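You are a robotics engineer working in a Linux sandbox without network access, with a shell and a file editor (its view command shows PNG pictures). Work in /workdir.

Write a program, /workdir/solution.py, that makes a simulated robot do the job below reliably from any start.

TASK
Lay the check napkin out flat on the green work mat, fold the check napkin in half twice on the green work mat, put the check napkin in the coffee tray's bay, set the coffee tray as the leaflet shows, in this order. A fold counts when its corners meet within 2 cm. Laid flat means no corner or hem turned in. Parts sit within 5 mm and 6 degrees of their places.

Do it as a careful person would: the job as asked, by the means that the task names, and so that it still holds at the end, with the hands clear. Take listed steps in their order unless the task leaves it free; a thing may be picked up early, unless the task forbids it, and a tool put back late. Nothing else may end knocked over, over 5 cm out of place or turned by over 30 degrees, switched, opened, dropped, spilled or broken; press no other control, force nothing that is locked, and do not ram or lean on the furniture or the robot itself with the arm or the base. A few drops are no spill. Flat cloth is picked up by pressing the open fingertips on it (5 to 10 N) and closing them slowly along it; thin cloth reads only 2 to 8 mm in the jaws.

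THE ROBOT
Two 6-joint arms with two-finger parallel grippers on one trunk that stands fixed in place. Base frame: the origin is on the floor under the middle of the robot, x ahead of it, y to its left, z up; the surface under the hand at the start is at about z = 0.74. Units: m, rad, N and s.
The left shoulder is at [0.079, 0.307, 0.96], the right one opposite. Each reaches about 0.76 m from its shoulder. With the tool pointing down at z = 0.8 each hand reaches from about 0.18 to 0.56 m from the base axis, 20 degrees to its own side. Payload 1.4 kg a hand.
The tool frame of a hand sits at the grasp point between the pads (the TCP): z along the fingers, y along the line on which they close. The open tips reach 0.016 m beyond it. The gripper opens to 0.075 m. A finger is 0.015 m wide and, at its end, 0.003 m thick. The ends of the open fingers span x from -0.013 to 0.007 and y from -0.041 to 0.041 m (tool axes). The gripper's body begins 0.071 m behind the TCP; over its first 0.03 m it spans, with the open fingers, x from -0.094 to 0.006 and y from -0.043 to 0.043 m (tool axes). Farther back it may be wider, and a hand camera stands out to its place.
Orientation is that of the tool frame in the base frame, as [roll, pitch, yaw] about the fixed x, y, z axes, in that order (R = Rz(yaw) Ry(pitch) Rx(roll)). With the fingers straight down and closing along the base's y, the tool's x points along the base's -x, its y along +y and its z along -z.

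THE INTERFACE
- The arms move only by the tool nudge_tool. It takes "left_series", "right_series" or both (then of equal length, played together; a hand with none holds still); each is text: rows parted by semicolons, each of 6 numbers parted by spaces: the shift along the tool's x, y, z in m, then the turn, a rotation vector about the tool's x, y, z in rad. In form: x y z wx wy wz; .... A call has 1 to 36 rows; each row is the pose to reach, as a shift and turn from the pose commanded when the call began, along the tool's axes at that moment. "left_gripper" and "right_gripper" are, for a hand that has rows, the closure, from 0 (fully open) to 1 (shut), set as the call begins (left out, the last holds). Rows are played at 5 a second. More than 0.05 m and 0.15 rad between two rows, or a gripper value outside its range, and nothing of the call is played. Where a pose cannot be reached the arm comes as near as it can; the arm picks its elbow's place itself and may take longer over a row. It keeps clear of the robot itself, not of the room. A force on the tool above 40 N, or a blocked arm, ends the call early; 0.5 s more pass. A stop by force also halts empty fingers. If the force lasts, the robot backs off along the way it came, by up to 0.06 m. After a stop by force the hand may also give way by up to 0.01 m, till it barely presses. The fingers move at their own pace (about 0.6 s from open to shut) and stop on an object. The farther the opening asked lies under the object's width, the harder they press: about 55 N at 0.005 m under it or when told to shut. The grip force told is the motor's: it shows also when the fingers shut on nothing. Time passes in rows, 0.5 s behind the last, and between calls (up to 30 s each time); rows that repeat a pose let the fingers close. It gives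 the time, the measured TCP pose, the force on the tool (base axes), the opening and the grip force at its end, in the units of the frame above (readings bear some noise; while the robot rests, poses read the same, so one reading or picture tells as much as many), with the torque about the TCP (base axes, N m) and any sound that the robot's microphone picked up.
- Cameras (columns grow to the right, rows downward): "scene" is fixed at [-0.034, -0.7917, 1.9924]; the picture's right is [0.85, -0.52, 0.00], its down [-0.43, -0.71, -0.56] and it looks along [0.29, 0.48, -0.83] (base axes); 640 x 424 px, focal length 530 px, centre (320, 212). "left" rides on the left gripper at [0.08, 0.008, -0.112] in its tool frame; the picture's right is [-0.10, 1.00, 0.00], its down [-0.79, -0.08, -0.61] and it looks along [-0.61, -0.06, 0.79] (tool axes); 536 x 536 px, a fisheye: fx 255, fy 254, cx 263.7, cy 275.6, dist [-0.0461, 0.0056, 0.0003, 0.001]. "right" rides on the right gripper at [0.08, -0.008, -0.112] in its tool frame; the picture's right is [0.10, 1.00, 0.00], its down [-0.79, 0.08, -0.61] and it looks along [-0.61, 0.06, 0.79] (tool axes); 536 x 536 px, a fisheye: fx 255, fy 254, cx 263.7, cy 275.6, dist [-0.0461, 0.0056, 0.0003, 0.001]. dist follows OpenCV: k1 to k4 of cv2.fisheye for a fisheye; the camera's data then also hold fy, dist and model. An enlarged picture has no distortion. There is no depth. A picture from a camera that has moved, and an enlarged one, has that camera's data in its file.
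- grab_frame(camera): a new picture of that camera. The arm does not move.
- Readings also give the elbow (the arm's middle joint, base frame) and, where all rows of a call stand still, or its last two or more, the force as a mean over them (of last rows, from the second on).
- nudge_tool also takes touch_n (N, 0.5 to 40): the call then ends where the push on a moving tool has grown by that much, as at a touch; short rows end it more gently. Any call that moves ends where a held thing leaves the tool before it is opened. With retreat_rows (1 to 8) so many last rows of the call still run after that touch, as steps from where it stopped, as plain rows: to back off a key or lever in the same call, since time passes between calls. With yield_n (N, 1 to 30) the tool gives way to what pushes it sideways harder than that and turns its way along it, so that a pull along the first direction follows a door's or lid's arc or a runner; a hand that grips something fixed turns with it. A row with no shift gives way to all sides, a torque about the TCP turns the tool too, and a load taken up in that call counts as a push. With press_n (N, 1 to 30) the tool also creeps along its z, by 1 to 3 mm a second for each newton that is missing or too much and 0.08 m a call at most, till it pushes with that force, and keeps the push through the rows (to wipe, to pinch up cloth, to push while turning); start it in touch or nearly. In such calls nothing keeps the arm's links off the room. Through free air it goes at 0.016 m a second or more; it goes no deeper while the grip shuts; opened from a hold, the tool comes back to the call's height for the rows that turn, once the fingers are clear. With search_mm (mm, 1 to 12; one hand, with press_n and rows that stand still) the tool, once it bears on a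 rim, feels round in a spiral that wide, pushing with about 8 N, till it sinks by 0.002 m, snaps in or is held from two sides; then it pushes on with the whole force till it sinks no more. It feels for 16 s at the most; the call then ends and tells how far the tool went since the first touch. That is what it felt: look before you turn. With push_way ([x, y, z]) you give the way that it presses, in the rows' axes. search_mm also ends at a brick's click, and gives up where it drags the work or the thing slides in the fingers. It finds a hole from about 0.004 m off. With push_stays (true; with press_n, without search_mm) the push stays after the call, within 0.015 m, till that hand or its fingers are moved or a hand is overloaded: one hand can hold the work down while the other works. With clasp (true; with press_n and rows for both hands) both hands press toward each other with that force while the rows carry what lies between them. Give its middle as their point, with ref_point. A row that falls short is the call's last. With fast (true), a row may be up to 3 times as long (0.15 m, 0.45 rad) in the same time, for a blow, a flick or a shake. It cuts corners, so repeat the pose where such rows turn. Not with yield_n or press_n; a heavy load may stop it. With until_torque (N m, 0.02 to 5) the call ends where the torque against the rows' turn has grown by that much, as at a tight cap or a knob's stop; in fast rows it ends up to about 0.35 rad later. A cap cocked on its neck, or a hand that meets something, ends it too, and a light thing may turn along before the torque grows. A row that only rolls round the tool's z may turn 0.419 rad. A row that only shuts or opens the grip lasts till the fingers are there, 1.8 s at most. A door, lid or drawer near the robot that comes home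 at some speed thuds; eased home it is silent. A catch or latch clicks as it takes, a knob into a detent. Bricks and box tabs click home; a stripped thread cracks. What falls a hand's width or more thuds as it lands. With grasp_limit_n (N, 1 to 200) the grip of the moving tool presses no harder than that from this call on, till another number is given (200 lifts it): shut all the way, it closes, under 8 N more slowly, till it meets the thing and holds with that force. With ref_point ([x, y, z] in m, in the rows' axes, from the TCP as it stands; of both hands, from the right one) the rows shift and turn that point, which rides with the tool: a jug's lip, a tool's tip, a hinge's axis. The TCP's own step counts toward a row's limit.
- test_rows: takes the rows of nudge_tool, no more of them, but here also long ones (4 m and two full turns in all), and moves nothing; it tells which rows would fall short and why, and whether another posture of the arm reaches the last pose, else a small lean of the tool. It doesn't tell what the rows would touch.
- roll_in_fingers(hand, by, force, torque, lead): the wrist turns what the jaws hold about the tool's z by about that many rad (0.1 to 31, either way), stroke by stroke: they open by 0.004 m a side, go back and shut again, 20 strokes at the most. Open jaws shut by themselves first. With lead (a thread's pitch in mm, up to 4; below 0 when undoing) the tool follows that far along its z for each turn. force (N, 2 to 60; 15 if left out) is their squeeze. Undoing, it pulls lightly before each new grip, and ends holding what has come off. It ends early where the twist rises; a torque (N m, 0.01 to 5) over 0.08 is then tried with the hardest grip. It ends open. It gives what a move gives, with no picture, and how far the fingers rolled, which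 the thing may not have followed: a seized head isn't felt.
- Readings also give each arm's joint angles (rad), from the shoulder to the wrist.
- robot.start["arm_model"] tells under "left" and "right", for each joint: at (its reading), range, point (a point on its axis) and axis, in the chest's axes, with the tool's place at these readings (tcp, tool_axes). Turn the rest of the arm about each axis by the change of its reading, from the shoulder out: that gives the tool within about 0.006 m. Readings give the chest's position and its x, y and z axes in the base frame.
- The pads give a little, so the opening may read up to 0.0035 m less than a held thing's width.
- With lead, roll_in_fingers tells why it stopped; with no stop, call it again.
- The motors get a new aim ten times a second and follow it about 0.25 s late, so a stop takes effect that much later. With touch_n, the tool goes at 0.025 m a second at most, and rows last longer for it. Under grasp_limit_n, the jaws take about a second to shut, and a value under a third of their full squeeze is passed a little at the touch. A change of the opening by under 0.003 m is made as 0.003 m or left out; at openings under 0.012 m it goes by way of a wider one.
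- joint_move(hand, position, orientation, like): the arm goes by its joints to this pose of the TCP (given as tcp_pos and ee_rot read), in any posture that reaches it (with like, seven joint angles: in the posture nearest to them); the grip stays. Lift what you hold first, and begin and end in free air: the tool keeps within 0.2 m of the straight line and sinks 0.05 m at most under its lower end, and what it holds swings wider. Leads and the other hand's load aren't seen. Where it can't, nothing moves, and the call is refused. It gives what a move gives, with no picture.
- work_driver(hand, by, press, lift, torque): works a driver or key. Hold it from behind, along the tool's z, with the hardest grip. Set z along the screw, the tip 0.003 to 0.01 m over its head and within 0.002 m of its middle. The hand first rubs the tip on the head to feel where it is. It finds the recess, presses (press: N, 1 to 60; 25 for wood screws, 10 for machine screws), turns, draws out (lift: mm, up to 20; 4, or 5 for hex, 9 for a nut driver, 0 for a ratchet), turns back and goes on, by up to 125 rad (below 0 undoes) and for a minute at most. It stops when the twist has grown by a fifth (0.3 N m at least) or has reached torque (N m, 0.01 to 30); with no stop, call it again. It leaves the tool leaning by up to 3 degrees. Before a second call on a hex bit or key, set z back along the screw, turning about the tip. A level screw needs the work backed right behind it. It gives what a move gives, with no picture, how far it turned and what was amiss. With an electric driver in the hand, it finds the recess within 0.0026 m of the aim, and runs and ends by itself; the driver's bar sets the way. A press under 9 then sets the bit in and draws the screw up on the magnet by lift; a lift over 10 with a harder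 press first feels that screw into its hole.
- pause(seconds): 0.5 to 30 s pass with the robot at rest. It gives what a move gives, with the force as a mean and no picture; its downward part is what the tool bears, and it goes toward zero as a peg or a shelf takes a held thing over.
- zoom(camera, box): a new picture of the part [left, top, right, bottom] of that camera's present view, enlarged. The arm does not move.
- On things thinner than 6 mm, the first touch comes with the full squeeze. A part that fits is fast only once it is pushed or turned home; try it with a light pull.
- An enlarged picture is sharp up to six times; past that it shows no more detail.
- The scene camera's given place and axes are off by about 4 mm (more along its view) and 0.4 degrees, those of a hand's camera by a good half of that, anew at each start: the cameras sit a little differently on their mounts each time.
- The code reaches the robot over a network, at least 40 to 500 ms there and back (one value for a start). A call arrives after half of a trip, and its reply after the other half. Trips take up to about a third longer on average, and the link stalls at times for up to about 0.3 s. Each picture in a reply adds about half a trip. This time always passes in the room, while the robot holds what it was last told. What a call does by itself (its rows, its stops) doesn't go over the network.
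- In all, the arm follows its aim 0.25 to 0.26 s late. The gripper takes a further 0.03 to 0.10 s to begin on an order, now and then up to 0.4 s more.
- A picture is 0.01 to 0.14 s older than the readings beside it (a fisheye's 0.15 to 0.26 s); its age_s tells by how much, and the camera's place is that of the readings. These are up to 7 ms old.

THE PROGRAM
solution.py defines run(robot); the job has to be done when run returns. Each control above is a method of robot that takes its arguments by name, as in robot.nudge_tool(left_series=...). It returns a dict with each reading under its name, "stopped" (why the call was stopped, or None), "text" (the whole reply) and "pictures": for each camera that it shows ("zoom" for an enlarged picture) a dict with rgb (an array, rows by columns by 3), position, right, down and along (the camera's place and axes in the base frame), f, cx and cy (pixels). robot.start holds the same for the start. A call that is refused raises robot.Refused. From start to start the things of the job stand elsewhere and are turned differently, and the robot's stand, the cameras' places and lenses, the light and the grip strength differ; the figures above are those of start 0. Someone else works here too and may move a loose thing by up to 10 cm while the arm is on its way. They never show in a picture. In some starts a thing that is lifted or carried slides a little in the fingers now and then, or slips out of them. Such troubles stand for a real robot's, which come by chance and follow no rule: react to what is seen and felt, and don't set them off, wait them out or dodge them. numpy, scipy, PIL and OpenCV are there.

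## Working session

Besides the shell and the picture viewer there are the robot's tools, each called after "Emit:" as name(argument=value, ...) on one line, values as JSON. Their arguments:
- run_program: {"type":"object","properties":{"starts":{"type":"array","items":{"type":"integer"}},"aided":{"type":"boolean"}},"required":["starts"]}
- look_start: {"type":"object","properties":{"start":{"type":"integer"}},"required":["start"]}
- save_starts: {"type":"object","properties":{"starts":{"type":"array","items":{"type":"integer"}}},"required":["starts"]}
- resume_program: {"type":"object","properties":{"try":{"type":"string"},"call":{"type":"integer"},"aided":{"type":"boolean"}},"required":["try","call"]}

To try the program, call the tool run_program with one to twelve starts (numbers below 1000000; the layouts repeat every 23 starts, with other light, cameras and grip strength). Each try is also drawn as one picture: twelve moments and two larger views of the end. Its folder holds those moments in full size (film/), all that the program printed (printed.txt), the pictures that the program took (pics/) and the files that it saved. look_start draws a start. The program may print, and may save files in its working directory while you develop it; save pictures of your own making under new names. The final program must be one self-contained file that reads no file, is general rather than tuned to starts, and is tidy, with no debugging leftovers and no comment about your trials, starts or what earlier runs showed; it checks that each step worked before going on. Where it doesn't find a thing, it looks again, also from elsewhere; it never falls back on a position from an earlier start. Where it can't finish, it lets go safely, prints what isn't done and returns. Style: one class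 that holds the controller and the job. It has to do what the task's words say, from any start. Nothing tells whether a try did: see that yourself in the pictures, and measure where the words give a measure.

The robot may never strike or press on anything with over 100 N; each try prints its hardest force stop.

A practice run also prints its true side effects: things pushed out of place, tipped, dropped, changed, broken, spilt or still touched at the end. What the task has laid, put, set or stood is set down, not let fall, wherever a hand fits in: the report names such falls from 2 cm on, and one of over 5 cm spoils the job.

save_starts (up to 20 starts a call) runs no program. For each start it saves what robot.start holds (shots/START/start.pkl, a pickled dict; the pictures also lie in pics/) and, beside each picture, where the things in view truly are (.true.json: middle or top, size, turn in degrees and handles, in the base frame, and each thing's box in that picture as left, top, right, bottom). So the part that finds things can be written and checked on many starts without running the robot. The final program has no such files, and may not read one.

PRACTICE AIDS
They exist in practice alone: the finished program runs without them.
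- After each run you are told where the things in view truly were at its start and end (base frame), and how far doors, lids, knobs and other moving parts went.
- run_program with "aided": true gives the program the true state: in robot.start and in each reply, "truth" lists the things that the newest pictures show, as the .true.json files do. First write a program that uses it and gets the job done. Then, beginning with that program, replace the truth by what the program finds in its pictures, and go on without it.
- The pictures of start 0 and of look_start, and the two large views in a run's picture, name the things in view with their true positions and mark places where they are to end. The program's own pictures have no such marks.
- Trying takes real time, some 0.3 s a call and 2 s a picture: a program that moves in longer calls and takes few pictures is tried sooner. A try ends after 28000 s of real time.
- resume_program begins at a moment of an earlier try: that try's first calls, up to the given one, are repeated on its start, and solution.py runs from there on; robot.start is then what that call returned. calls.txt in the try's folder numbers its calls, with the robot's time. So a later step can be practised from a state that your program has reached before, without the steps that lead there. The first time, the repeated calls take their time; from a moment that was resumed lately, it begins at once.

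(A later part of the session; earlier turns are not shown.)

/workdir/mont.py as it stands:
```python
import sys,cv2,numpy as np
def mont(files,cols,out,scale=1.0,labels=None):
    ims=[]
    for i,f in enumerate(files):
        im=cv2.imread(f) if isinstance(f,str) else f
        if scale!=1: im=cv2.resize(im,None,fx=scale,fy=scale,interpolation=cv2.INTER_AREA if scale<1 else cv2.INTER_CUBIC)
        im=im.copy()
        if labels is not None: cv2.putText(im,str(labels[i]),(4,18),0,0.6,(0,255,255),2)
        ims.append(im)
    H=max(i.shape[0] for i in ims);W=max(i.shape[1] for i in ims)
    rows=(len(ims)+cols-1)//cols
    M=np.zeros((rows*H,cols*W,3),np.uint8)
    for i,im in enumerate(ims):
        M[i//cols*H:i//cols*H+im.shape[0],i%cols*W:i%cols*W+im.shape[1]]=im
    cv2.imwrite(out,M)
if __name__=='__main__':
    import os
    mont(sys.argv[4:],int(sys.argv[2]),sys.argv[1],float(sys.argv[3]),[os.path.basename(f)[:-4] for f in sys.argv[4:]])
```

```bash
cd /workdir && cat src/l_cloth.py
```

```text
    # ------------------------------------------------------------ handling the napkin

    def read_napkin(self, view, middle, half=0.29):
        off_limits = [(self.tray, TRAY_HALF + 0.008), (self.crockery, CROCKERY_HALF + 0.008)]
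        return read_napkin(view, middle, off_limits, half)

    def find_napkin(self):
        """Look at the napkin from above, and from elsewhere till a view shows all of it."""
        work = self.work + [NAPKIN / 2, 0]
        place, best = self.napkin_at, None
        for hand, z, back, aside in (("right", 1.04, 0.12, 0), ("right", 1.08, 0.12, -0.15), ("left", 1.06, 0.12, 0.1),
                                     ("left", 1.08, 0.18, 0.25), ("right", 1.08, 0.18, -0.3)):
            place = place if best or place is self.napkin_at and not aside else work + [0, aside]
            self.travel({h: self.viewpoint(h, place, z, back) if h == hand else self.parked(h) for h in HANDS}, hold=1)
            napkin = self.read_napkin(self.look(hand), place)
            if napkin and (not best or napkin["area"] > best["area"] or napkin["cut"].sum() < 8):
                best, place = napkin, napkin["middle"]
                if napkin["cut"].sum() < 8:
                    break
        if not best:
            raise Trouble("the napkin isn't found")
        self.napkin_at = best["middle"]
        return best

    def holds_cloth(self, hand):
        return 0.0007 < self.width(hand) < 0.02

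    def pinch(self, napkin, grips, opening=0.04, slide=None):
        """Pinch up the napkin; grips maps a hand to (place, heading, lean[, tilt]). With a slide
        the hand moves by that while it closes, so that one fingertip stays where it is.
        Gives the grips as corrected by a close look."""
        def at(z, share=0.0):
            return {hand: standing(place + (0 if slide is None else share * slide), z, *stance)
                    for hand, (place, *stance) in grips.items()}

        self.travel(at(0.085), opening=dict.fromkeys(grips, opening), hold=1)
        for hand, (place, *stance) in grips.items():
            closer = self.read_napkin(self.look(hand), place, 0.13)
            shift, fit = shift_between(napkin, closer, place) if closer else (np.zeros(2), 0)
            self.pr("SHIFT", hand, shift, fit)
            if fit < 0.7 or length(shift) > 0.03:
                raise Trouble("the napkin has moved")
            grips = {**grips, hand: (place + shift, *stance)}
        self.move(at(0.022), pace=0.03)
        self.settle(grips, within=0.002, tries=2)
        pressing = dict.fromkeys(grips, -self.P.get("press", 7) * UP)
        self.move(at(0.002), pace=0.015, push=pressing)
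        self.snap("press")
        for share in () if slide is None else (0.25, 0.5, 0.75, 1):
            self.move(at(0.002, share), push=pressing, slips=True)
            self.jaws(dict.fromkeys(grips, (1 - share) * opening), grasp_limit_n=30, slips=True)
        for limit in (30, 200):
            self.jaws(dict.fromkeys(grips, 0), grasp_limit_n=limit, slips=True)
        self.snap("shut")
        self.move(at(0.012, 1), pace=0.01, slips=True)
        self.pr("W", [self.width(hand) for hand in grips])
        if not all(map(self.holds_cloth, grips)):
            self.move(at(0.004, 1), pace=0.01)
            self.let_go()
            raise Trouble("a pinch came up empty")
        return grips

    def scoop(self, napkin, edge, inward, tilt):
        """Take all layers at an edge: one fingertip holds them down while the other, set on the
        mat beside them, pushes them up against it. Gives the place of the grip."""
        self.travel({"left": self.parked("left")})
        grip = (edge + (SCOOP / 2 - 0.005) * inward, heading_of(inward) - 90, 0, tilt)
        self.pinch(napkin, {"right": grip}, SCOOP, SCOOP / 2 * inward)
        return self.goal["right"][0][:2]

    def let_go(self, opening=0.04):
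        self.jaws(dict.fromkeys(HANDS, opening))
        self.snap("open")
        self.move({hand: self.raised(hand) for hand in HANDS})

    def span(self):
        return length(self.pose("left")[0] - self.pose("right")[0])

    def held(self, grips, middle, z, span, along):
        """Both hands' poses, with the line from the right to the left one turned to a heading."""
        turn = wrap(along - heading_of(grips["left"][0] - grips["right"][0]))
        poses = {}
        for hand, (_, heading, lean) in grips.items():
            place = middle + SIDE[hand] * span / 2 * way(along)
            bearing = heading_of(place - self.shoulder(hand))
            roll = np.clip(wrap(heading - bearing) + turn, -103, 103)
            poses[hand] = at_height(place, TABLE + z), pointing(bearing + roll, lean if span < 0.2 else 10)
        return poses

    def lay(self, grips, start, end, drop, span, along, tilt=0.0, opening=0.04):
        """Lay what hangs by its drop from both hands, drawing it from one place to another.
        With the fingertips tilted ahead, the hem beyond them can't roll under."""
        run, back = length(end - start), unit(start - end)
        steps = [(run, drop + 0.015, 0), (run - 0.025, drop - 0.015, 0), (min(drop - 0.03, run - 0.06), drop - 0.045, 0),
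                 (0.06, 0.055, 1), (0.008, 0.022, 1), (0, 0.006, 1)]
        poses = [{hand: (tip, rotation(share * np.radians(tilt) * np.cross(UP, np.r_[back, 0])) @ axes)
                  for hand, (tip, axes) in self.held(grips, end + s * back, z, span, along).items()}
                 for s, z, share in steps]
        self.move(poses[0], pace=0.035, hold=3)
        self.move({hand: [pose[hand] for pose in poses[1:]] for hand in HANDS}, pace=0.028)
        self.snap("down")
        self.let_go(opening)

    def grip_near(self, hand, napkin, tip, line):
        """The cost and (place, heading, lean) of the best grip on a tip of the outline, or None.
        A pinch takes best where it closes along the weave with both fingertips on the cloth."""
        places = napkin["places"][napkin["mask"] & (length(napkin["places"] - tip) < 0.06)]
        places = places[np.argsort(length(places - tip))]
        weave = looked_up(napkin, "weave", places).mean()
        inward = unit(places.mean(0) - tip)
        options = [(tip + 0.02 * inward, heading_of(inward) + turn, cost)
                   for turn, cost in ((0, 50), (180, 55), (45, 75), (-45, 75), (90, 90), (-90, 90))]
        for heading in np.degrees(np.angle(weave)) / 4 + np.arange(0, 360, 90) if abs(weave) > 0.4 else ():
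            feet = placed(np.r_[0, 0, heading], [[-0.006, 0.02], [0.01, 0.02], [-0.006, -0.02], [0.01, -0.02]])
            fits = looked_up(napkin, "depth", places[:, None] + feet).min(1) > 0.005
            if fits.any() and length(places[fits.argmax()] - tip) < 0.048:
                options.append((places[fits.argmax()], heading, 20 * abs(np.sin(np.radians(heading - line)))))
        best = None
        for place, heading, cost in sorted(options, key=lambda option: option[2]):
            if best is None or cost < best[0]:
                stance = self.stance(hand, place, [(heading + turn, abs(turn)) for turn in (0, 10, -10)], most_lean=35)
                if stance and (best is None or cost + 0.7 * stance[1] < best[0]):
                    best = cost + 0.7 * stance[1], (place, *stance)
        return best

    def plan_spreading(self, napkin, stuck):
        """Grips on both ends of a hem or, if none shows, of the napkin's longest reach, and
        whether most of the cloth then hangs on the robot's side of them."""
        pairs = [] if stuck % 3 == 2 else hems_of(napkin)[:6]
        pairs += sorted(((length(end - start) - 0.5, start, end) for start, end in permutations(tips_of(napkin), 2)
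                         if end[1] < start[1]), key=lambda pair: -pair[0])[:6]
        plans = []
        for worth, start, end in pairs:
            beyond = worth < 0 or start[1] > end[1]
            tips = dict(zip(HANDS, (start, end) if start[1] > end[1] else (end, start)))
            line = heading_of(tips["left"] - tips["right"])
            if abs(line - 90) > (68 if worth > 0 else 85) or plans and 500 * worth < max(plans)[0]:
                continue
            found = {hand: self.grip_near(hand, napkin, tips[hand], line) for hand in HANDS}
            if all(found.values()):
                merit = 500 * worth - 0.3 * sum(cost for cost, _ in found.values())
                plans.append((merit, len(plans), {hand: grip for hand, (_, grip) in found.items()}, not beyond))
                self.pr("  plan", round(merit), round(worth, 3), tips, [(round(c), g[0].round(3), round(g[1]), g[2]) for c, g in found.values()])
        if not plans:
            raise Trouble("the napkin is out of reach")
        return max(plans)[2:]

    def spread(self, napkin, grips, away):
        """Lift the napkin by two grips, draw it taut between them and lay it down again."""
        grips = self.pinch(napkin, grips)
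        near, middle = self.work
        ends = (max(near - 0.035, 0.22), max(near + 0.295, 0.55)) if away else (near + 0.36, near + 0.026)
        start, end = np.array([[x, middle] for x in ends])
        over = np.array([near + 0.15, middle])
        span = min(length(grips["left"][0] - grips["right"][0]) - 0.02, 0.27)
        self.travel(self.held(grips, over, 0.335, span, 90), height=TABLE + 0.15, pace=0.035)
        while span < 0.35 and span - self.span() < 0.007:
            span += 0.015
            self.move(self.held(grips, over, 0.335, span, 90))
        self.pr("SPAN", span, self.span())
        self.nap("hang")
        self.lay(grips, start, end, 0.30, self.span() - self.P.get("slack", 0.004), 90, self.P.get("tilt", 30))
        self.napkin_at = self.work + [NAPKIN / 2, 0]

    def lies_flat(self, napkin):
        corners, short, stray = quadrangle(napkin)
        sides = length(corners - np.roll(corners, 1, 0))
        skew = length(corners[0] - corners[2]) - length(corners[1] - corners[3])
        self.pr("QUAD area %.2f" % napkin["area"], corners.round(3).tolist(), "short", short.round(3), "stray %.3f" % stray, "sides", sides.round(3), "skew %.3f" % skew)
        return short.max() < 0.009 and stray < 0.009 and np.abs(sides - NAPKIN).max() < 0.016

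    def flatten(self):
        areas, stuck = [0.0], 0
        for _ in range(12):
            napkin = self.find_napkin()
            if self.lies_flat(napkin):
                return napkin
            stuck = 0 if napkin["area"] > min(areas[-1] + 0.1, 0.85) else stuck + 1
            areas.append(napkin["area"])
            try:
                self.spread(napkin, *self.plan_spreading(napkin, stuck))
            except Trouble as trouble:
                self.pr("FAILED", trouble)
        raise Trouble("the napkin doesn't lie flat")

    def fold_lengthwise(self, napkin):
        """Pinch up both ends of the middle line, lift the napkin by them and lay it down double."""
        middles = side_middles(napkin)
        first = (middles @ way(90)).argmax()
        line = heading_of(middles[first] - middles[first - 2])
        grips = {hand: (middles[first - 1 + SIDE[hand]] - SIDE[hand] * self.P.get("inset", 0.012) * way(line),
                        line + 90 + 90 * SIDE[hand], 10) for hand in HANDS}
        grips = self.pinch(napkin, grips, self.P.get("fop", 0.04))
        left, right = (self.goal[hand][0][:2] for hand in HANDS)
        span = length(left - right)
        self.move(self.held(grips, (left + right) / 2, 0.205, span, line), pace=0.025)
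        self.pr("SPAN", span, self.span())
        self.nap("hang")
        end = np.array([self.work[0], min(self.work[1], -0.04)])
        self.lay(grips, end + [0.21, 0], end, 0.18, span, 90, opening=0.02)
        self.napkin_at = end + [NAPKIN / 4, 0]

    def fold_over(self, napkin):
        """Carry the right end of the doubled napkin over onto its left end and stroke it out."""
        hand = "right"
        start, end = sorted(side_middles(napkin), key=lambda middle: middle[1])[::3]
        across = unit(end - start)
        heading = heading_of(across) - 90
        grip = self.scoop(napkin, start, across, 2)
        radius = (length(end - start) - self.P.get("short", 0.0)) / 2 - (SCOOP - 0.005)
        self.move({hand: [standing(grip + radius * (1 - np.cos(angle)) * across,
                                   0.012 + self.P.get("lift", 0.95) * radius * np.sin(angle) ** self.P.get("pow", 1.1), heading)
                          for angle in np.radians([15, 35, 60, 90, 120, 145, 165, 180])]}, pace=0.02)
        self.snap("down")
        self.nap("down")
        self.jaws({hand: 0.07})
        self.snap("open")
        axes = pointing(heading, 0, self.P.get("stilt", 30))
        self.move({hand: [(at_height(grip + (2 * radius + ahead) * across, TABLE + z) + 0.035 * axes[:, 1], axes)
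                          for ahead, z in ((-0.04, 0.009), (-0.02, self.P.get("sz", 0.008)), (SCOOP + 0.005, self.P.get("sz", 0.008)))]}, pace=0.015)
        self.snap("swept")
        self.move({hand: self.raised(hand)})
        self.napkin_at = end - NAPKIN / 4 * across

    def put_in_bay(self, napkin):
        """Take the folded napkin by its last fold and draw it over the rim into the bay."""
        hand = "right"
        fold, hems = sorted(side_middles(napkin), key=lambda middle: middle[1])[::3]
        grip = self.scoop(napkin, fold, unit(hems - fold), 4)
        bay, heading = placed(self.tray, [BAY, 0]), self.tray[2]
        end = bay - (NAPKIN / 4 - SCOOP + 0.005) * way(heading + 90)
        self.move({hand: [(at_height(grip, TABLE + 0.06), self.goal[hand][1])] + [
            standing(end + back * way(heading + 90), z, heading) for back, z in ((0.19, 0.06), (0.04, 0.06), (0, 0.026))]},
            pace=0.022)
        self.jaws({hand: 0.06})
        self.move({hand: self.raised(hand)})
```

```bash
cd /workdir && cat src/c_tray.py src/d_napkin.py src/dev.py
```

```text
# ---------------------------------------------------------------- finding the trays and the mat

def cork_pattern(own):
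    """One on the cork and zero in its holes and round it, with the cork's middle as origin."""
    near, far, half = CORK_SPAN
    x, y = own[..., 0] + (near + far) / 2, own[..., 1]
    beyond = np.maximum(np.maximum(near - x, x - far), np.abs(y) - half)
    value = beyond < 0
    for hole_x, hole_y, radius in HOLES.values():
        value &= np.hypot(x - hole_x, y - hole_y) > 0.9 * radius
    return np.where(beyond < 0.016, value, np.nan)


def cork_outline():
    """Points on the holes' rims and on the cork's free edge, and the way off the cork at each."""
    ring = way(np.arange(0, 360, 12))
    points = [np.array(hole[:2]) + hole[2] * ring for hole in HOLES.values()]
    across = np.arange(-0.105, 0.106, 0.0075)
    points.append(np.c_[np.full_like(across, CORK_SPAN[0]), across])
    return np.vstack(points), np.vstack([-ring] * len(HOLES) + [np.tile([-1, 0], (len(across), 1))])


def corkness(rgb):
    return np.clip(rgb[..., 0] - 0.6 * rgb[..., 2], 0, None)


def search_cork(view, middle, half, headings):
    """Score and rough pose of the coffee tray near a place."""
    places = grid(middle, np.asarray(half) + 0.15, 0.005)
    image = corkness(from_above(view, places, CORK_TOP))
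    score, pose = best_match(image, places, cork_pattern, 0.175, headings, margin=0.15)
    return score, np.r_[placed(pose, [-np.mean(CORK_SPAN[:2]), 0]), pose[2]]


def fit_cork(view, tray, pivot, leeway):
    """The camera's change that lays the cork's outline on its edges, its covariance, the share
    of the outline that was found, and the median miss in pixels."""
    own, outward = cork_outline()
    points = at_height(placed(tray, own), CORK_TOP)
    outward = at_height(outward, 0.0) @ about_z(tray[2]).T
    image = corkness(view["rgb"])
    scale = view["f"] / length(points.mean(0) - view["position"])
    leeway = np.r_[leeway, 0.5]     # the last unknown: how many pixels the bright cork blooms
    change = np.zeros(7)
    for reach in (0.009, 0.006, 0.004, 0.002, 0.001):
        pixels, across, offsets, values = edge_profiles(
            image, shifted(view, change[:6], pivot), points, outward, max(reach * scale, 1.5) + 1.5)
        level = np.percentile(values[:, 0], 80)
        fall = values[:, :-4] - values[:, 4:]
        edge = (fall[:, 1:-1] >= fall[:, :-2]) & (fall[:, 1:-1] > fall[:, 2:])
        edge &= (fall[:, 1:-1] > 0.06 * level) & (values[:, :-6] > 0.65 * level)
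        seen = edge.any(1)
        if seen.mean() < 0.15:
            return change[:6], np.eye(6), 0.0, np.inf
        edges = (pixels + offsets[3:-3][edge.argmax(1)][:, None] * across)[seen]

        def misses(change):
            off = project(shifted(view, change[:6], pivot), points[seen]) - edges
            return np.r_[(off * across[seen]).sum(1) + change[6], change / leeway]

        fit = least_squares(misses, change, loss="cauchy", f_scale=0.7, x_scale=leeway, max_nfev=15)
        change = fit.x
    miss = np.abs(fit.fun[:-7])
    covariance = np.linalg.inv(fit.jac.T @ fit.jac)[:6, :6]
    return change[:6], covariance, (miss < 0.8).sum() / len(seen), np.median(miss)


def greenness(rgb):
    red, blue = tints(rgb)
    return np.clip(np.minimum(-(red + blue) / 2, -2 * red), 0, 0.2)


def crockery_pattern(own):
    beyond = (np.abs(own) - CROCKERY_HALF).max(-1)
    return np.where(beyond < 0.025, beyond > 0, np.nan)


def survey_mat(views, tray):
    """The x of the mat's near edge, and the crockery tray's pose and score."""
    places = grid((0.5, 0.15), (0.45, 0.65), 0.005)
    green = np.max([greenness(from_above(view, places, TABLE + 0.003)) for view in views], 0)
    profile = np.percentile(green[:, np.abs(places[0, :, 1] - 0.05) < 0.4], 80, axis=1)
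    near = places[(np.convolve(profile > 0.5 * profile.max(), np.ones(4))[3:] == 4).argmax(), 0, 0] - 0.0025
    on_mat = (places[..., 0] > near) & (places[..., 0] < near + MAT_DEPTH) & ~within(tray, TRAY_HALF + 0.02, places)
    white = np.max([from_above(view, places, TABLE + 0.003).min(-1) for view in views], 0)
    lure = np.where(on_mat, green + 0.1 * (1 - np.minimum(white / 160, 1)), 0.15).astype(np.float32)
    score, crockery = best_match(lure, places, crockery_pattern, 0.24, np.arange(-30, 31, 3), 0.1)
    return near, crockery, score

# ---------------------------------------------------------------- finding the napkin

def disc(radius):
    size = 2 * int(round(radius / CELL)) + 1
    return cv2.getStructuringElement(cv2.MORPH_ELLIPSE, (size, size))


def grown(mask, radius):
    """The mask grown by a radius, or shrunk where that is negative."""
    change = cv2.dilate if radius > 0 else cv2.erode
    return change(mask.astype(np.uint8), disc(abs(radius))) > 0


def blurred(image, sigma):
    return cv2.GaussianBlur(image.astype(np.float32), (0, 0), sigma / CELL)


def unhidden(view, points):
    """Which points lie in the picture and clear of the camera's own gripper."""
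    pixels = project(view, points)
    free = ((pixels > 0) & (pixels < np.array(view["rgb"].shape[1::-1]) - 1)).all(-1)
    if "hand" in view:
        tip, axes = view["hand"]
        eye = (view["position"] - tip) @ axes
        rays = (points - view["position"]) @ axes
        x, y, _ = np.moveaxis(eye + rays * (-eye[2] / np.maximum(rays[..., 2:], 1e-3)), -1, 0)
        beside = np.abs(y) - view["opening"] / 2
        past = 0.009 - x
        free &= (past < 0) | (beside > 0.006 + 0.7 * past) | ((beside < -0.004 - 0.1 * past) & (past < 0.1))
    return free


def cloth_mask(rgb, free):
    """The largest patch of red and white check on the green mat."""
    green = free & (greenness(rgb) > 0.06)
    if green.sum() < 500:
        return np.zeros_like(free)
    red, blue = (tint - np.median(tint[green]) for tint in tints(rgb))
    light = free * rgb[..., 0] / np.median(rgb[green, 0])
    spots = (red - blurred(np.clip(red, 0.25, 1), 0.008) > 0.1) & (red > 0.5) & (red + 2 * blue > 0.4)
    spots = grown(grown(spots & (light > 0.55), -0.002), 0.002)
    rough = grown(spots, 0.026) & (red > 0.15) & ((light > 1.35) | ((light > 0.5) & (red > 0.3)))
    count, labels = cv2.connectedComponents(grown(grown(rough, -0.004), 0.004).astype(np.uint8))
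    votes = np.bincount(labels[spots], minlength=count + 1)[1:]
    if votes.max() < 40:
        return np.zeros_like(free)
    rough = binary_fill_holes(grown(grown(rough & grown(labels == 1 + votes.argmax(), 0.008), 0.004), -0.004))
    halfway = sum(change(rgb[..., 0], disc(0.008)) for change in (cv2.erode, cv2.dilate)) / 2
    mask = binary_fill_holes(grown(rough, -0.004) | (rough & (rgb[..., 0] > halfway)))
    return blurred(mask, 0.002) > 0.5



def within(pose, half, places):
    """Which places lie in a rectangle of these half sides."""
    return (np.abs((places - pose[:2]) @ about_z(pose[2])[:2, :2]) < half).all(-1)


def weave_of(rgb, mask, places):
    """A complex field: its angle is four times the weave's heading, its size tells how plain
    the check is there (near one where the cloth lies flat)."""
    weight = blurred(mask, 0.016) + 1e-3
    red = tints(rgb)[0]
    red = mask * (red - blurred(mask * red, 0.016) / weight)
    headings = np.arange(0, 180, 7.5)
    phases = [2 * np.pi / CHECK * places @ way(heading) for heading in headings]
    waves = np.array([np.hypot(blurred(red * np.cos(p), 0.016), blurred(red * np.sin(p), 0.016)) for p in phases])
    pairs = waves[:12] * waves[12:]
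    field = np.tensordot(np.exp(4j * np.radians(headings[:12])), pairs, 1)
    return field / (0.55 * blurred(red ** 2, 0.016) * weight + 1e-6)


def read_napkin(view, middle, off_limits, half=0.29):
    """What a view shows of the napkin round a place, or None. Off_limits lists rectangles."""
    places = grid(middle, half, CELL)
    rgb = from_above(view, places, TABLE + 0.002)
    free = unhidden(view, at_height(places, TABLE))
    for pose, sides in off_limits:
        free &= ~within(pose, sides, places)
    mask = cloth_mask(rgb, free) & free
    contours = cv2.findContours(mask.astype(np.uint8), cv2.RETR_EXTERNAL, cv2.CHAIN_APPROX_NONE)[0]
    if mask.sum() * CELL ** 2 < 0.003:
        return None
    cells = max(contours, key=len)[:, 0, ::-1]
    free[[0, -1]] = free[:, [0, -1]] = False
    return {"places": places, "rgb": rgb, "free": free, "mask": mask, "outline": places[tuple(cells.T)],
            "cut": grown(~free, 0.004)[tuple(cells.T)], "middle": places[mask].mean(0),
            "area": mask.sum() * (CELL / NAPKIN) ** 2, "weave": weave_of(rgb, mask, places),
            "depth": cv2.distanceTransform(mask.astype(np.uint8), cv2.DIST_L2, 5) * CELL - CELL / 2}


def looked_up(napkin, name, places):
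    """The values of one of the napkin's maps at places."""
    cells = np.rint((places - napkin["places"][0, 0]) / CELL).astype(int)
    return napkin[name][tuple(np.moveaxis(np.clip(cells, 0, len(napkin["mask"]) - 1), -1, 0))]


def tips_of(napkin):
    """The outline's outer vertices, anticlockwise."""
    hull = cv2.convexHull(napkin["outline"].astype(np.float32))
    return cv2.approxPolyDP(hull, 0.007, True)[:, 0].astype(float)


def hems_of(napkin):
    """Long stretches of the outline that run with the weave, as (worth, one end, other end);
    the cloth lies to the left on the way from one end to the other."""
    tips, hems = tips_of(napkin), []
    for start, end in permutations(tips, 2):
        span, along = length(end - start), unit(end - start)
        inward = along @ about_z(-90)[:2, :2]
        bulge = -((napkin["outline"] - start) @ inward).min()
        if 0.55 * NAPKIN < span < 1.08 * NAPKIN and bulge < 0.03:
            weave = looked_up(napkin, "weave", np.linspace(start, end, 14)[2:-2] + 0.025 * inward)
            fit = (weave / np.maximum(np.abs(weave), 0.6) * np.exp(-4j * np.radians(heading_of(along)))).real.mean()
            if fit > 0.4:
                hems.append((span + 0.1 * fit - 1.5 * bulge, start, end))
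    return sorted(hems, key=lambda hem: -hem[0])


def quadrangle(napkin):
    """The four corners (anticlockwise) where the outline's sides meet, how far the cloth falls
    short of each, and how far the outline strays from its sides."""
    outline = napkin["outline"]
    corners = cv2.boxPoints(cv2.minAreaRect(outline.astype(np.float32))).astype(float)
    corners = corners[np.argsort(heading_of(corners - corners.mean(0)))]
    for _ in range(2):
        sides = np.roll(corners, -1, 0) - corners
        normals = unit(sides) @ about_z(90)[:2, :2]
        offsets = outline[:, None] - corners
        off, run = (offsets * normals).sum(2), (offsets * unit(sides)).sum(2)
        inner = (run > 0.02) & (run < length(sides) - 0.02) & (np.abs(off).argmin(1)[:, None] == range(4))
        if inner.sum(0).min() < 8:
            return corners, np.ones(4), 1.0
        lines = np.array([cv2.fitLine(outline[own].astype(np.float32), cv2.DIST_L1, 0, 1e-4, 1e-4)[:, 0]
                          for own in inner.T], float)
        normals = lines[:, :2] @ about_z(90)[:2, :2]
        levels = (normals * lines[:, 2:]).sum(1)
        corners = np.array([np.linalg.lstsq(normals[[i - 1, i]], levels[[i - 1, i]], rcond=None)[0] for i in range(4)])
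    return corners, length(outline[:, None] - corners).min(0), np.abs(off[inner]).max()


def side_middles(napkin):
    corners = quadrangle(napkin)[0]
    return (corners + np.roll(corners, 1, 0)) / 2


def shift_between(before, after, place, reach=0.04):
    """How far the cloth round a place lies shifted in a later reading, and the share that fits."""
    def marks(napkin, places):
        red = tints(looked_up(napkin, "rgb", places))[0]
        mask = looked_up(napkin, "mask", places)
        return (mask * (1 + 0.25 * np.tanh((red - np.median(red[mask])) / 0.15)) if mask.any() else mask).astype(np.float32)

    small, large = grid(place, 0.07, CELL), grid(place, 0.07 + reach, CELL)
    old, new = marks(before, small), marks(after, large)
    old_free, new_free = (looked_up(n, "free", p).astype(np.float32) for n, p in ((before, small), (after, large)))
    squares, product, count = (cv2.matchTemplate(a * new_free, b * old_free, cv2.TM_CCORR) for a, b in
                               ((new ** 2, 1), (new, old), (1, old ** 2)))
    shifts = grid((0, 0), reach, CELL)
    fit = 2 * product / (squares + count + 0.02 * (old ** 2).sum() + 1e-6)
    merit = fit - length(shifts) ** 2 * 20
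    near = np.maximum(merit - merit.max() + 0.004, 0) * (length(shifts - shifts.reshape(-1, 2)[merit.argmax()]) < 0.005)
    return np.tensordot(near, shifts, 2) / near.sum(), fit.flat[merit.argmax()]

import pickle, time
np.set_printoptions(precision=4,suppress=True,linewidth=170)
A=np.array
class Tap:
    def __init__(s,robot,job): s.r=robot; s.job=job; s.start=robot.start; s.Refused=getattr(robot,'Refused',Exception); s.n=0
    def __getattr__(s,name):
        def f(**k):
            r=getattr(s.r,name)(**k); s.n+=1
            if r.get('truth') is not None: s.job.truth=r['truth']
            return r
        return f
class Dev(CoffeeJob):
    def __init__(s,robot):
        s.logf=open('log.txt','w'); s.t0=time.time(); s.truth=robot.start.get('truth'); s.nv=0
        CoffeeJob.__init__(s,Tap(robot,s))
    def pr(s,*a): print(*a,file=s.logf,flush=True)
    def play(s,series,opening=None,**o):
        import sys
        f=sys._getframe(1); names=[]
        while f and len(names)<3:
            if f.f_code.co_name not in('move','travel','<lambda>'): names.append(f.f_code.co_name)
            f=f.f_back
        try: CoffeeJob.play(s,series,opening,**o)
        except Trouble as e:
            s.pr('TROUBLE',e,[(k,v) for k,v in s.reply.items() if 'out of reach' in k]); raise
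        finally:
            for h in series:
                p,R=s.pose(h)
                s.pr(' ','<'.join(names[:2]),'c%d'%s.robot.n,'t',s.reply['clock'],int(time.time()-s.t0),h[0],p.round(3),'err',((p-s.goal[h][0])*1000).round(0),'F',s.reply[h+'_contact_force'],'w',s.width(h),s.reply[h+'_grip_force'])
    def look(s,camera):
        v=CoffeeJob.look(s,camera); s.nv+=1
        import sys
        d={k:x for k,x in v.items() if k!='rgb'}; d['truth']=s.truth; d['by']=sys._getframe(1).f_code.co_name; d['png']=cv2.imencode('.png',v['rgb'])[1]; d['widths']={h:s.width(h) for h in HANDS}; d['poses']={h:s.pose(h) for h in HANDS}
        pickle.dump(d,open('view%03d.pkl'%s.nv,'wb')); s.pr('  view',s.nv,camera,d['by'])
        return v
    def sight_tray(s,view,guess=None):
        t=time.process_time(); r=CoffeeJob.sight_tray(s,view,guess)
        s.pr('SIGHT',view['camera'],None if r is None else s.tray.round(4),len(s.trays),[np.r_[np.degrees(s.arms[h]['error'][:6]),1000*s.arms[h]['error'][6:]].round(1).tolist() for h in HANDS],'cpu %.1f'%(time.process_time()-t)); return r
    def thing(s,n):
        t=s.truth['things'] if isinstance(s.truth,dict) else s.truth
        return [x for x in t if x['name']==n][0]
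    def nap(s,tag=''):
        n=[x for x in (s.truth['things'] if isinstance(s.truth,dict) else s.truth or []) if x['name']=='check napkin']
        if not n: return np.zeros((0,3))
        n=n[0]; s.pr('NAP',tag,n['own_corners'],n['lies_open'],n['top_z']); return np.array(n['own_corners'])

    def save(s,tag):
        d={k:v for k,v in s.__dict__.items() if k not in('robot','logf','reply','t0')}; d['calls']=s.robot.n
        pickle.dump(d,open('state_%s.pkl'%tag,'wb')); s.pr('SAVED',tag,'call',s.robot.n,'clock',s.reply['clock'])
    def top(s,hand,place,tag='',z=1.04,back=0.12,turn=0):
        s.travel({hand:s.viewpoint(hand,A(place),z,back,turn)},hold=1); v=s.look(hand)
        im=from_above(v,grid(place,0.27,0.001),TABLE+0.002)[::-1,::-1,::-1].astype(np.uint8).copy()
        C=s.nap(tag)
        for i,c in enumerate(C): cv2.putText(im,str(i),(int(270-(c[1]-place[1])*1000)-4,int(270-(c[0]-place[0])*1000)+4),0,0.45,(255,0,0),1)
        cv2.imwrite('top%03d_%s.png'%(s.nv,tag),im); return C
    P={}
    def snap(s,tag):
        for h in s.P.get('snap',()):
            im=s.robot.grab_frame(camera=h)['pictures'][h]['rgb']; s.ns=getattr(s,'ns',0)+1
            cv2.imwrite('snap%03d_%s_%s.png'%(s.ns,h[0],tag),im[110:340,130:400,::-1])
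    def find_napkin(s):
        n=CoffeeJob.find_napkin(s); C=s.nap('look')
        im=cv2.resize(np.ascontiguousarray(n['rgb'][::-1,::-1,::-1]).astype(np.uint8),None,fx=1.5,fy=1.5); top=n['places'][-1,-1]
        px=lambda p:tuple(int(x) for x in np.rint(((top-A(p)[:2])[::-1]/CELL+.5)*1.5-.5))
        for i,c in enumerate(C): cv2.putText(im,str(i),px(c+A([-.005,.005,0])),0,0.45,(255,0,0),1)
        s.im=im; s.top_=top; s.imname='top%03d.png'%s.nv; cv2.imwrite(s.imname,im); s.save('v%d'%s.nv); return n
    def pinch(s,napkin,grips,*a,**k):
        px=lambda p:tuple(int(x) for x in np.rint(((s.top_-A(p)[:2])[::-1]/CELL+.5)*1.5-.5))
        for p,h,*l in grips.values():
            for sg in(1,-1): cv2.line(s.im,px(p+sg*.02*way(h+90)-.006*way(h)),px(p+sg*.02*way(h+90)+.01*way(h)),(0,0,0),2)
        cv2.imwrite(s.imname,s.im); return CoffeeJob.pinch(s,napkin,grips,*a,**k)
def resumed(robot,path):
    s=Dev.__new__(Dev); s.__dict__.update(pickle.load(open(path,'rb'))); s.logf=open('log.txt','w'); s.t0=time.time()
    s.robot=Tap(robot,s); s.robot.n=s.calls; s.reply=robot.start
    if 'home' not in s.arms['left']:
        for h,arm in s.arms.items(): arm['error']=np.zeros(12); arm['home']=inverse(arm,[0.35,0.3*SIDE[h],0.9],pointing(0))[0]
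        s.calibrate(); s.calibrate(); s.mounts={h:(A([0.0804,0.0079*SIDE[h],-0.128]),None) for h in HANDS}
    return s
def variant():
    import glob
    return max(int(f.split('/')[-1][:3]) for f in glob.glob('/workdir/runs/*'))
```

```bash
cd /workdir && cat ex.py e.py mk.sh res.sh snaps.py lib.py; grep -n SAVED runs/056_start3/log.txt; ls runs/056_start3 runs/056_start3/film | head -100
```

```text
def begin(robot):
    j=Dev(robot); j.survey()
    low=placed(j.crockery,CROCKERY_HALF*A([[1,-1],[-1,-1]]))[:,1].min()
    j.work=A([max(j.mat_edge+0.035,0.28),min(0.02,low-0.25)]); j.napkin_at=j.work+[0.16,0]
    j.slide_tray(A([j.work[0]+0.205,j.work[1]-0.42,0.])); return j
def dist(j,tag):
    C=j.nap(); j.pr('DIST',tag,sorted(int(round(1000*length(C[a]-C[b]))) for a in range(4) for b in range(a)))
def run(robot):
    j=begin(robot)
    try:
        n=j.flatten(); j.P={'snap':HANDS}; j.fold_lengthwise(n); n=j.find_napkin(); dist(j,'fold1'); j.P={'snap':('right',)}
        j.fold_over(n); n=j.find_napkin(); dist(j,'fold2'); j.P={}
        j.put_in_bay(n); j.top('right',placed(j.tray,[BAY,0]),'bay'); dist(j,'bay')
    except Trouble as t: j.pr('END',t)
#!/bin/bash
# usage: mk.sh experiment.py
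cat src/?_*.py | sed '/^def run(robot)/,$d' > solution.py; cat src/dev.py $1 >> solution.py; python3 -m py_compile solution.py
#!/bin/bash
for r in "$@"; do echo "== $r"; grep -hv '^  ' runs/${r}_*/log.txt | grep -v '^SAVED\|^NAP  ' | cut -c1-200; tail -n 3 runs/${r}_*/printed.txt | cut -c1-200; done
import cv2,glob,sys
from mont import mont
fs=[f for d in sys.argv[2:] for p in('snap','top') for f in sorted(glob.glob(glob.glob(f'runs/{d}*')[0]+f'/{p}*.png'))]
sz=cv2.imread(fs[0]).shape[1::-1] if "snap" in fs[0] else (270,230)
import os; K=float(os.environ.get("K",.8))
def ld(f):
    im=cv2.imread(f); return cv2.resize(im[70:-70,45:-45],sz,interpolation=cv2.INTER_AREA) if '/top' in f else im
mont([cv2.resize(ld(f),None,fx=K,fy=K,interpolation=cv2.INTER_AREA) for f in fs],int(sys.argv[1]),"v/a.png",1,[f[5:8]+f.split('/')[-1][4:-4] for f in fs])
import glob,pickle,json
src=''.join(open(f).read() for f in sorted(glob.glob('/workdir/src/?_*.py')))
exec(src)
np.set_printoptions(precision=4,suppress=True,linewidth=170)
from mont import mont
A=np.array
def loadview(f):
    d=pickle.load(open(f,'rb')); d['rgb']=cv2.imdecode(d.pop('png'),1); return d
def things(st): return json.load(open(f'/workdir/shots/{st%23}/pics/000_scene.true.json'))['things']
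def thing(t,n):
    t=t['things'] if isinstance(t,dict) else t
    r=[x for x in t if x['name']==n]; return r[0] if r else None
class Fake:
    def __init__(s,st): s.start=pickle.load(open(f'/workdir/shots/{st}/start.pkl','rb'))
    def grab_frame(s,camera): return s.start
_lv=loadview
def loadview(f):
    d=_lv(f)
    if d['camera']!='scene': d.setdefault('opening',d['widths'][d['camera']])
    return d
def bgr(rgb): return np.ascontiguousarray(rgb[::-1,::-1,::-1]).astype(np.uint8)
def limits(v):
    out=[]
    for n,h in(('coffee tray',TRAY_HALF),('crockery tray',CROCKERY_HALF)):
        t=thing(v['truth'],n) if v.get('truth') else None
        if t: out.append((A([*t['centre'][:2],t['yaw']+90]),h+0.008))
    return out
def draw(n,k=1.5):
    rgb=n['rgb'].copy(); rgb[~n['free']]*=0.5; im=cv2.resize(bgr(rgb),None,fx=k,fy=k); top=n['places'][-1,-1]
    px=lambda p:tuple(int(x) for x in np.rint(((top-A(p)[:2])[::-1]/CELL+.5)*k-.5))
    return im,px
39:SAVED v9 call 24 clock 44.8
94:SAVED v12 call 53 clock 92.4
144:SAVED v15 call 74 clock 129.5
156:SAVED v16 call 77 clock 137.2
208:SAVED v19 call 99 clock 174.9
257:SAVED v22 call 127 clock 222.0
303:SAVED v25 call 149 clock 260.9
346:SAVED v28 call 175 clock 304.8
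384:SAVED v31 call 207 clock 346.7
416:SAVED v33 call 236 clock 390.2
runs/056_start3:
calls.txt
film
film.png
log.txt
pics
printed.txt
snap001_l_press.png
snap002_r_press.png
snap003_l_shut.png
snap004_r_shut.png
snap005_l_down.png
snap006_r_down.png
snap007_l_open.png
snap008_r_open.png
snap009_r_press.png
snap010_r_shut.png
snap011_r_down.png
snap012_r_open.png
snap013_r_swept.png
solution.py
state_v12.pkl
state_v15.pkl
state_v16.pkl
state_v19.pkl
state_v22.pkl
state_v25.pkl
state_v28.pkl
state_v31.pkl
state_v33.pkl
state_v9.pkl
top009.png
top012.png
top015.png
top016.png
top019.png
top022.png
top025.png
top028.png
top031.png
top033.png
top035_bay.png
view001.pkl
view002.pkl
view003.pkl
view004.pkl
view005.pkl
view006.pkl
view007.pkl
view008.pkl
view009.pkl
view010.pkl
view011.pkl
view012.pkl
view013.pkl
view014.pkl
view015.pkl
view016.pkl
view017.pkl
view018.pkl
view019.pkl
view020.pkl
view021.pkl
view022.pkl
view023.pkl
view024.pkl
view025.pkl
view026.pkl
view027.pkl
view028.pkl
view029.pkl
view030.pkl
view031.pkl
view032.pkl
view033.pkl
view034.pkl
view035.pkl

runs/056_start3/film:
00_0s.png
01_25s.png
02_50s.png
03_67s.png
04_92s.png
05_119s.png
06_149s.png
07_190s.png
08_239s.png
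09_283s.png
10_352s.png
11_427s.png
```

```bash
cd /workdir && K=1.0 python3 snaps.py 6 056; ./res.sh 056 | tail -40; cat e11.py; cat runs/056_start3/printed.txt | tail -30
```

```text
NAP hang [[0.436, 0.2, 1.055], [0.434, -0.025, 0.876], [0.426, -0.146, 1.071], [0.424, -0.061, 0.982]] 0.14 1.105
NAP look [[0.298, 0.214, 0.744], [0.522, 0.02, 0.745], [0.286, -0.144, 0.741], [0.438, -0.042, 0.741]] 0.47 0.767
QUAD area 0.49 [[0.284, -0.181], [0.439, -0.097], [0.534, 0.029], [0.304, 0.2]] short [0.01  0.003 0.01  0.008] stray 0.029 sides [0.382 0.177 0.158 0.286] skew 0.001
SHIFT left [-0.006 -0.017] 0.92445785
SHIFT right [ 0.004 -0.002] 0.9799293
W [0.0024, 0.0019]
SPAN 0.31272987644423966 0.2967170472992019
NAP hang [[0.437, 0.172, 1.092], [0.438, -0.127, 1.065], [0.437, -0.083, 0.789], [0.351, 0.08, 0.896]] 0.12 1.097
NAP look [[0.59, 0.166, 0.757], [0.593, -0.129, 0.741], [0.292, -0.117, 0.741], [0.347, 0.046, 0.757]] 0.59 0.77
QUAD area 0.63 [[0.285, -0.114], [0.602, -0.142], [0.583, 0.151], [0.312, 0.037]] short [0.008 0.008 0.001 0.001] stray 0.036 sides [0.153 0.318 0.293 0.294] skew 0.058
SHIFT left [-0.004 -0.004] 0.9481067
SHIFT right [-0.0052  0.004 ] 0.9506215
W [0.0019, 0.0022]
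SPAN 0.3024402216343588 0.294348857243975
NAP hang [[0.431, 0.161, 1.089], [0.435, -0.147, 1.068], [0.429, -0.18, 0.812], [0.382, 0.118, 0.806]] 0.11 1.092
NAP look [[0.593, 0.152, 0.757], [0.614, -0.141, 0.741], [0.333, -0.205, 0.741], [0.287, 0.111, 0.754]] 0.83 0.768
QUAD area 0.91 [[0.325, -0.201], [0.617, -0.152], [0.581, 0.16], [0.281, 0.127]] short [0.008 0.002 0.006 0.009] stray 0.011 sides [0.331 0.297 0.313 0.301] skew 0.006
SHIFT left [-0.0014 -0.013 ] 0.9563418
SHIFT right [ 0.    -0.004] 0.980694
W [0.0019, 0.0019]
SPAN 0.31500000000000006 0.30384974567290374
NAP hang [[0.464, 0.169, 0.792], [0.444, -0.141, 0.786], [0.427, -0.152, 1.068], [0.425, 0.17, 1.058]] 0.08 1.09
NAP look [[0.601, 0.181, 0.745], [0.603, -0.146, 0.746], [0.285, -0.158, 0.741], [0.278, 0.173, 0.746]] 0.94 0.752
QUAD area 1.00 [[0.282, -0.15], [0.601, -0.15], [0.608, 0.178], [0.282, 0.185]] short [0.002 0.005 0.002 0.002] stray 0.006 sides [0.335 0.319 0.329 0.326] skew 0.001
SHIFT left [-0.0053 -0.008 ] 0.97928953
SHIFT right [ 0.0004 -0.0019] 0.9842159
W [0.0019, 0.0019]
SPAN 0.29189460987659266 0.291439610273196
NAP hang [[0.456, 0.181, 0.794], [0.443, -0.147, 0.793], [0.442, -0.156, 0.796], [0.439, 0.173, 0.791]] 0.09 0.958
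NAP look [[0.434, 0.133, 0.747], [0.438, -0.196, 0.741], [0.427, -0.205, 0.743], [0.423, 0.128, 0.741]] 0.5 0.755
DIST fold1 [13, 14, 324, 329, 333, 338]
SHIFT right [-0.0008 -0.003 ] 0.98596954
W [0.0026]
NAP down [[0.432, 0.133, 0.748], [0.424, 0.047, 0.747], [0.409, 0.042, 0.748], [0.424, 0.127, 0.741]] 0.24 0.775
NAP look [[0.433, 0.176, 0.745], [0.443, 0.158, 0.782], [0.421, 0.131, 0.774], [0.425, 0.169, 0.741]] 0.24 0.782
DIST fold2 [11, 36, 42, 46, 50, 55]
SHIFT right [-0.0026 -0.0043] 0.97979665
W [0.0036]
NAP bay [[0.464, -0.32, 0.748], [0.477, -0.315, 0.747], [0.477, -0.332, 0.751], [0.454, -0.32, 0.746]] 0.25 0.769
DIST bay [10, 14, 17, 18, 24, 26]
def direct(j,n,fromF=.065,op=.054,final=200,endtilt=0,sweep=True,lift=.85):
    h='left'; corners=quadrangle(n)[0]; i=np.argsort(-corners[:,1]); near=corners[i[:2]]; far=corners[i[2:]]
    F,S=near[np.argsort(-near[:,0])]; F2,S2=far[np.argsort(-far[:,0])]
    u=unit(F-S); v=unit(F2+S2-F-S); line=heading_of(v)+90; e=F-fromF*u; e2=F2-fromF*unit(F2-S2); L=length(e2-e)
    p=e+(op/2-.005)*v; j.travel({'right':j.parked('right'),h:foot(p,line,0,.07)},opening={h:op},hold=1); s=register(j,n,h,p)
    grab(j,{h:(p+s,line,0,-2)},op,7,{h:op/2*v},final=final)
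    r=L/2-(op-.005); m=(e+e2)/2
    path=[foot(m-r*np.cos(a)*v+s*(1-a/np.pi),line,0,.012+lift*r*np.sin(a)**1.3,endtilt*a/np.pi) for a in np.radians([15,35,60,90,120,145,165,180])]
    j.move({h:path[:4]},pace=.02); j.snap('top'); j.nap('top'); j.move({h:path[4:]},pace=.02); j.snap('down'); j.nap('down')
    j.jaws({h:.05}); j.snap('open'); j.nap('open')
    if sweep: j.move({h:foot(e2+.04*v,line,0,.013)},pace=.015); j.snap('swept')
    j.move({h:j.raised(h)}); j.napkin_at=m+.08*v
def run(robot):
    j=resumed(robot,'/workdir/runs/021_start19/state_v19.pkl'); k=variant(); j.P={'op':.02}; j.pr('VARIANT',k)
    try:
        n=j.find_napkin(); j.fold(n,90,(.016,.016),0.,A([j.work[0]+.0,j.work[1]+.03]),90); n=j.find_napkin(); dist(j,'fold1'); j.P['snap']=('left',)
        direct(j,n); n=j.find_napkin(); dist(j,'fold2')
    except Trouble as t: j.pr('END',t)
```

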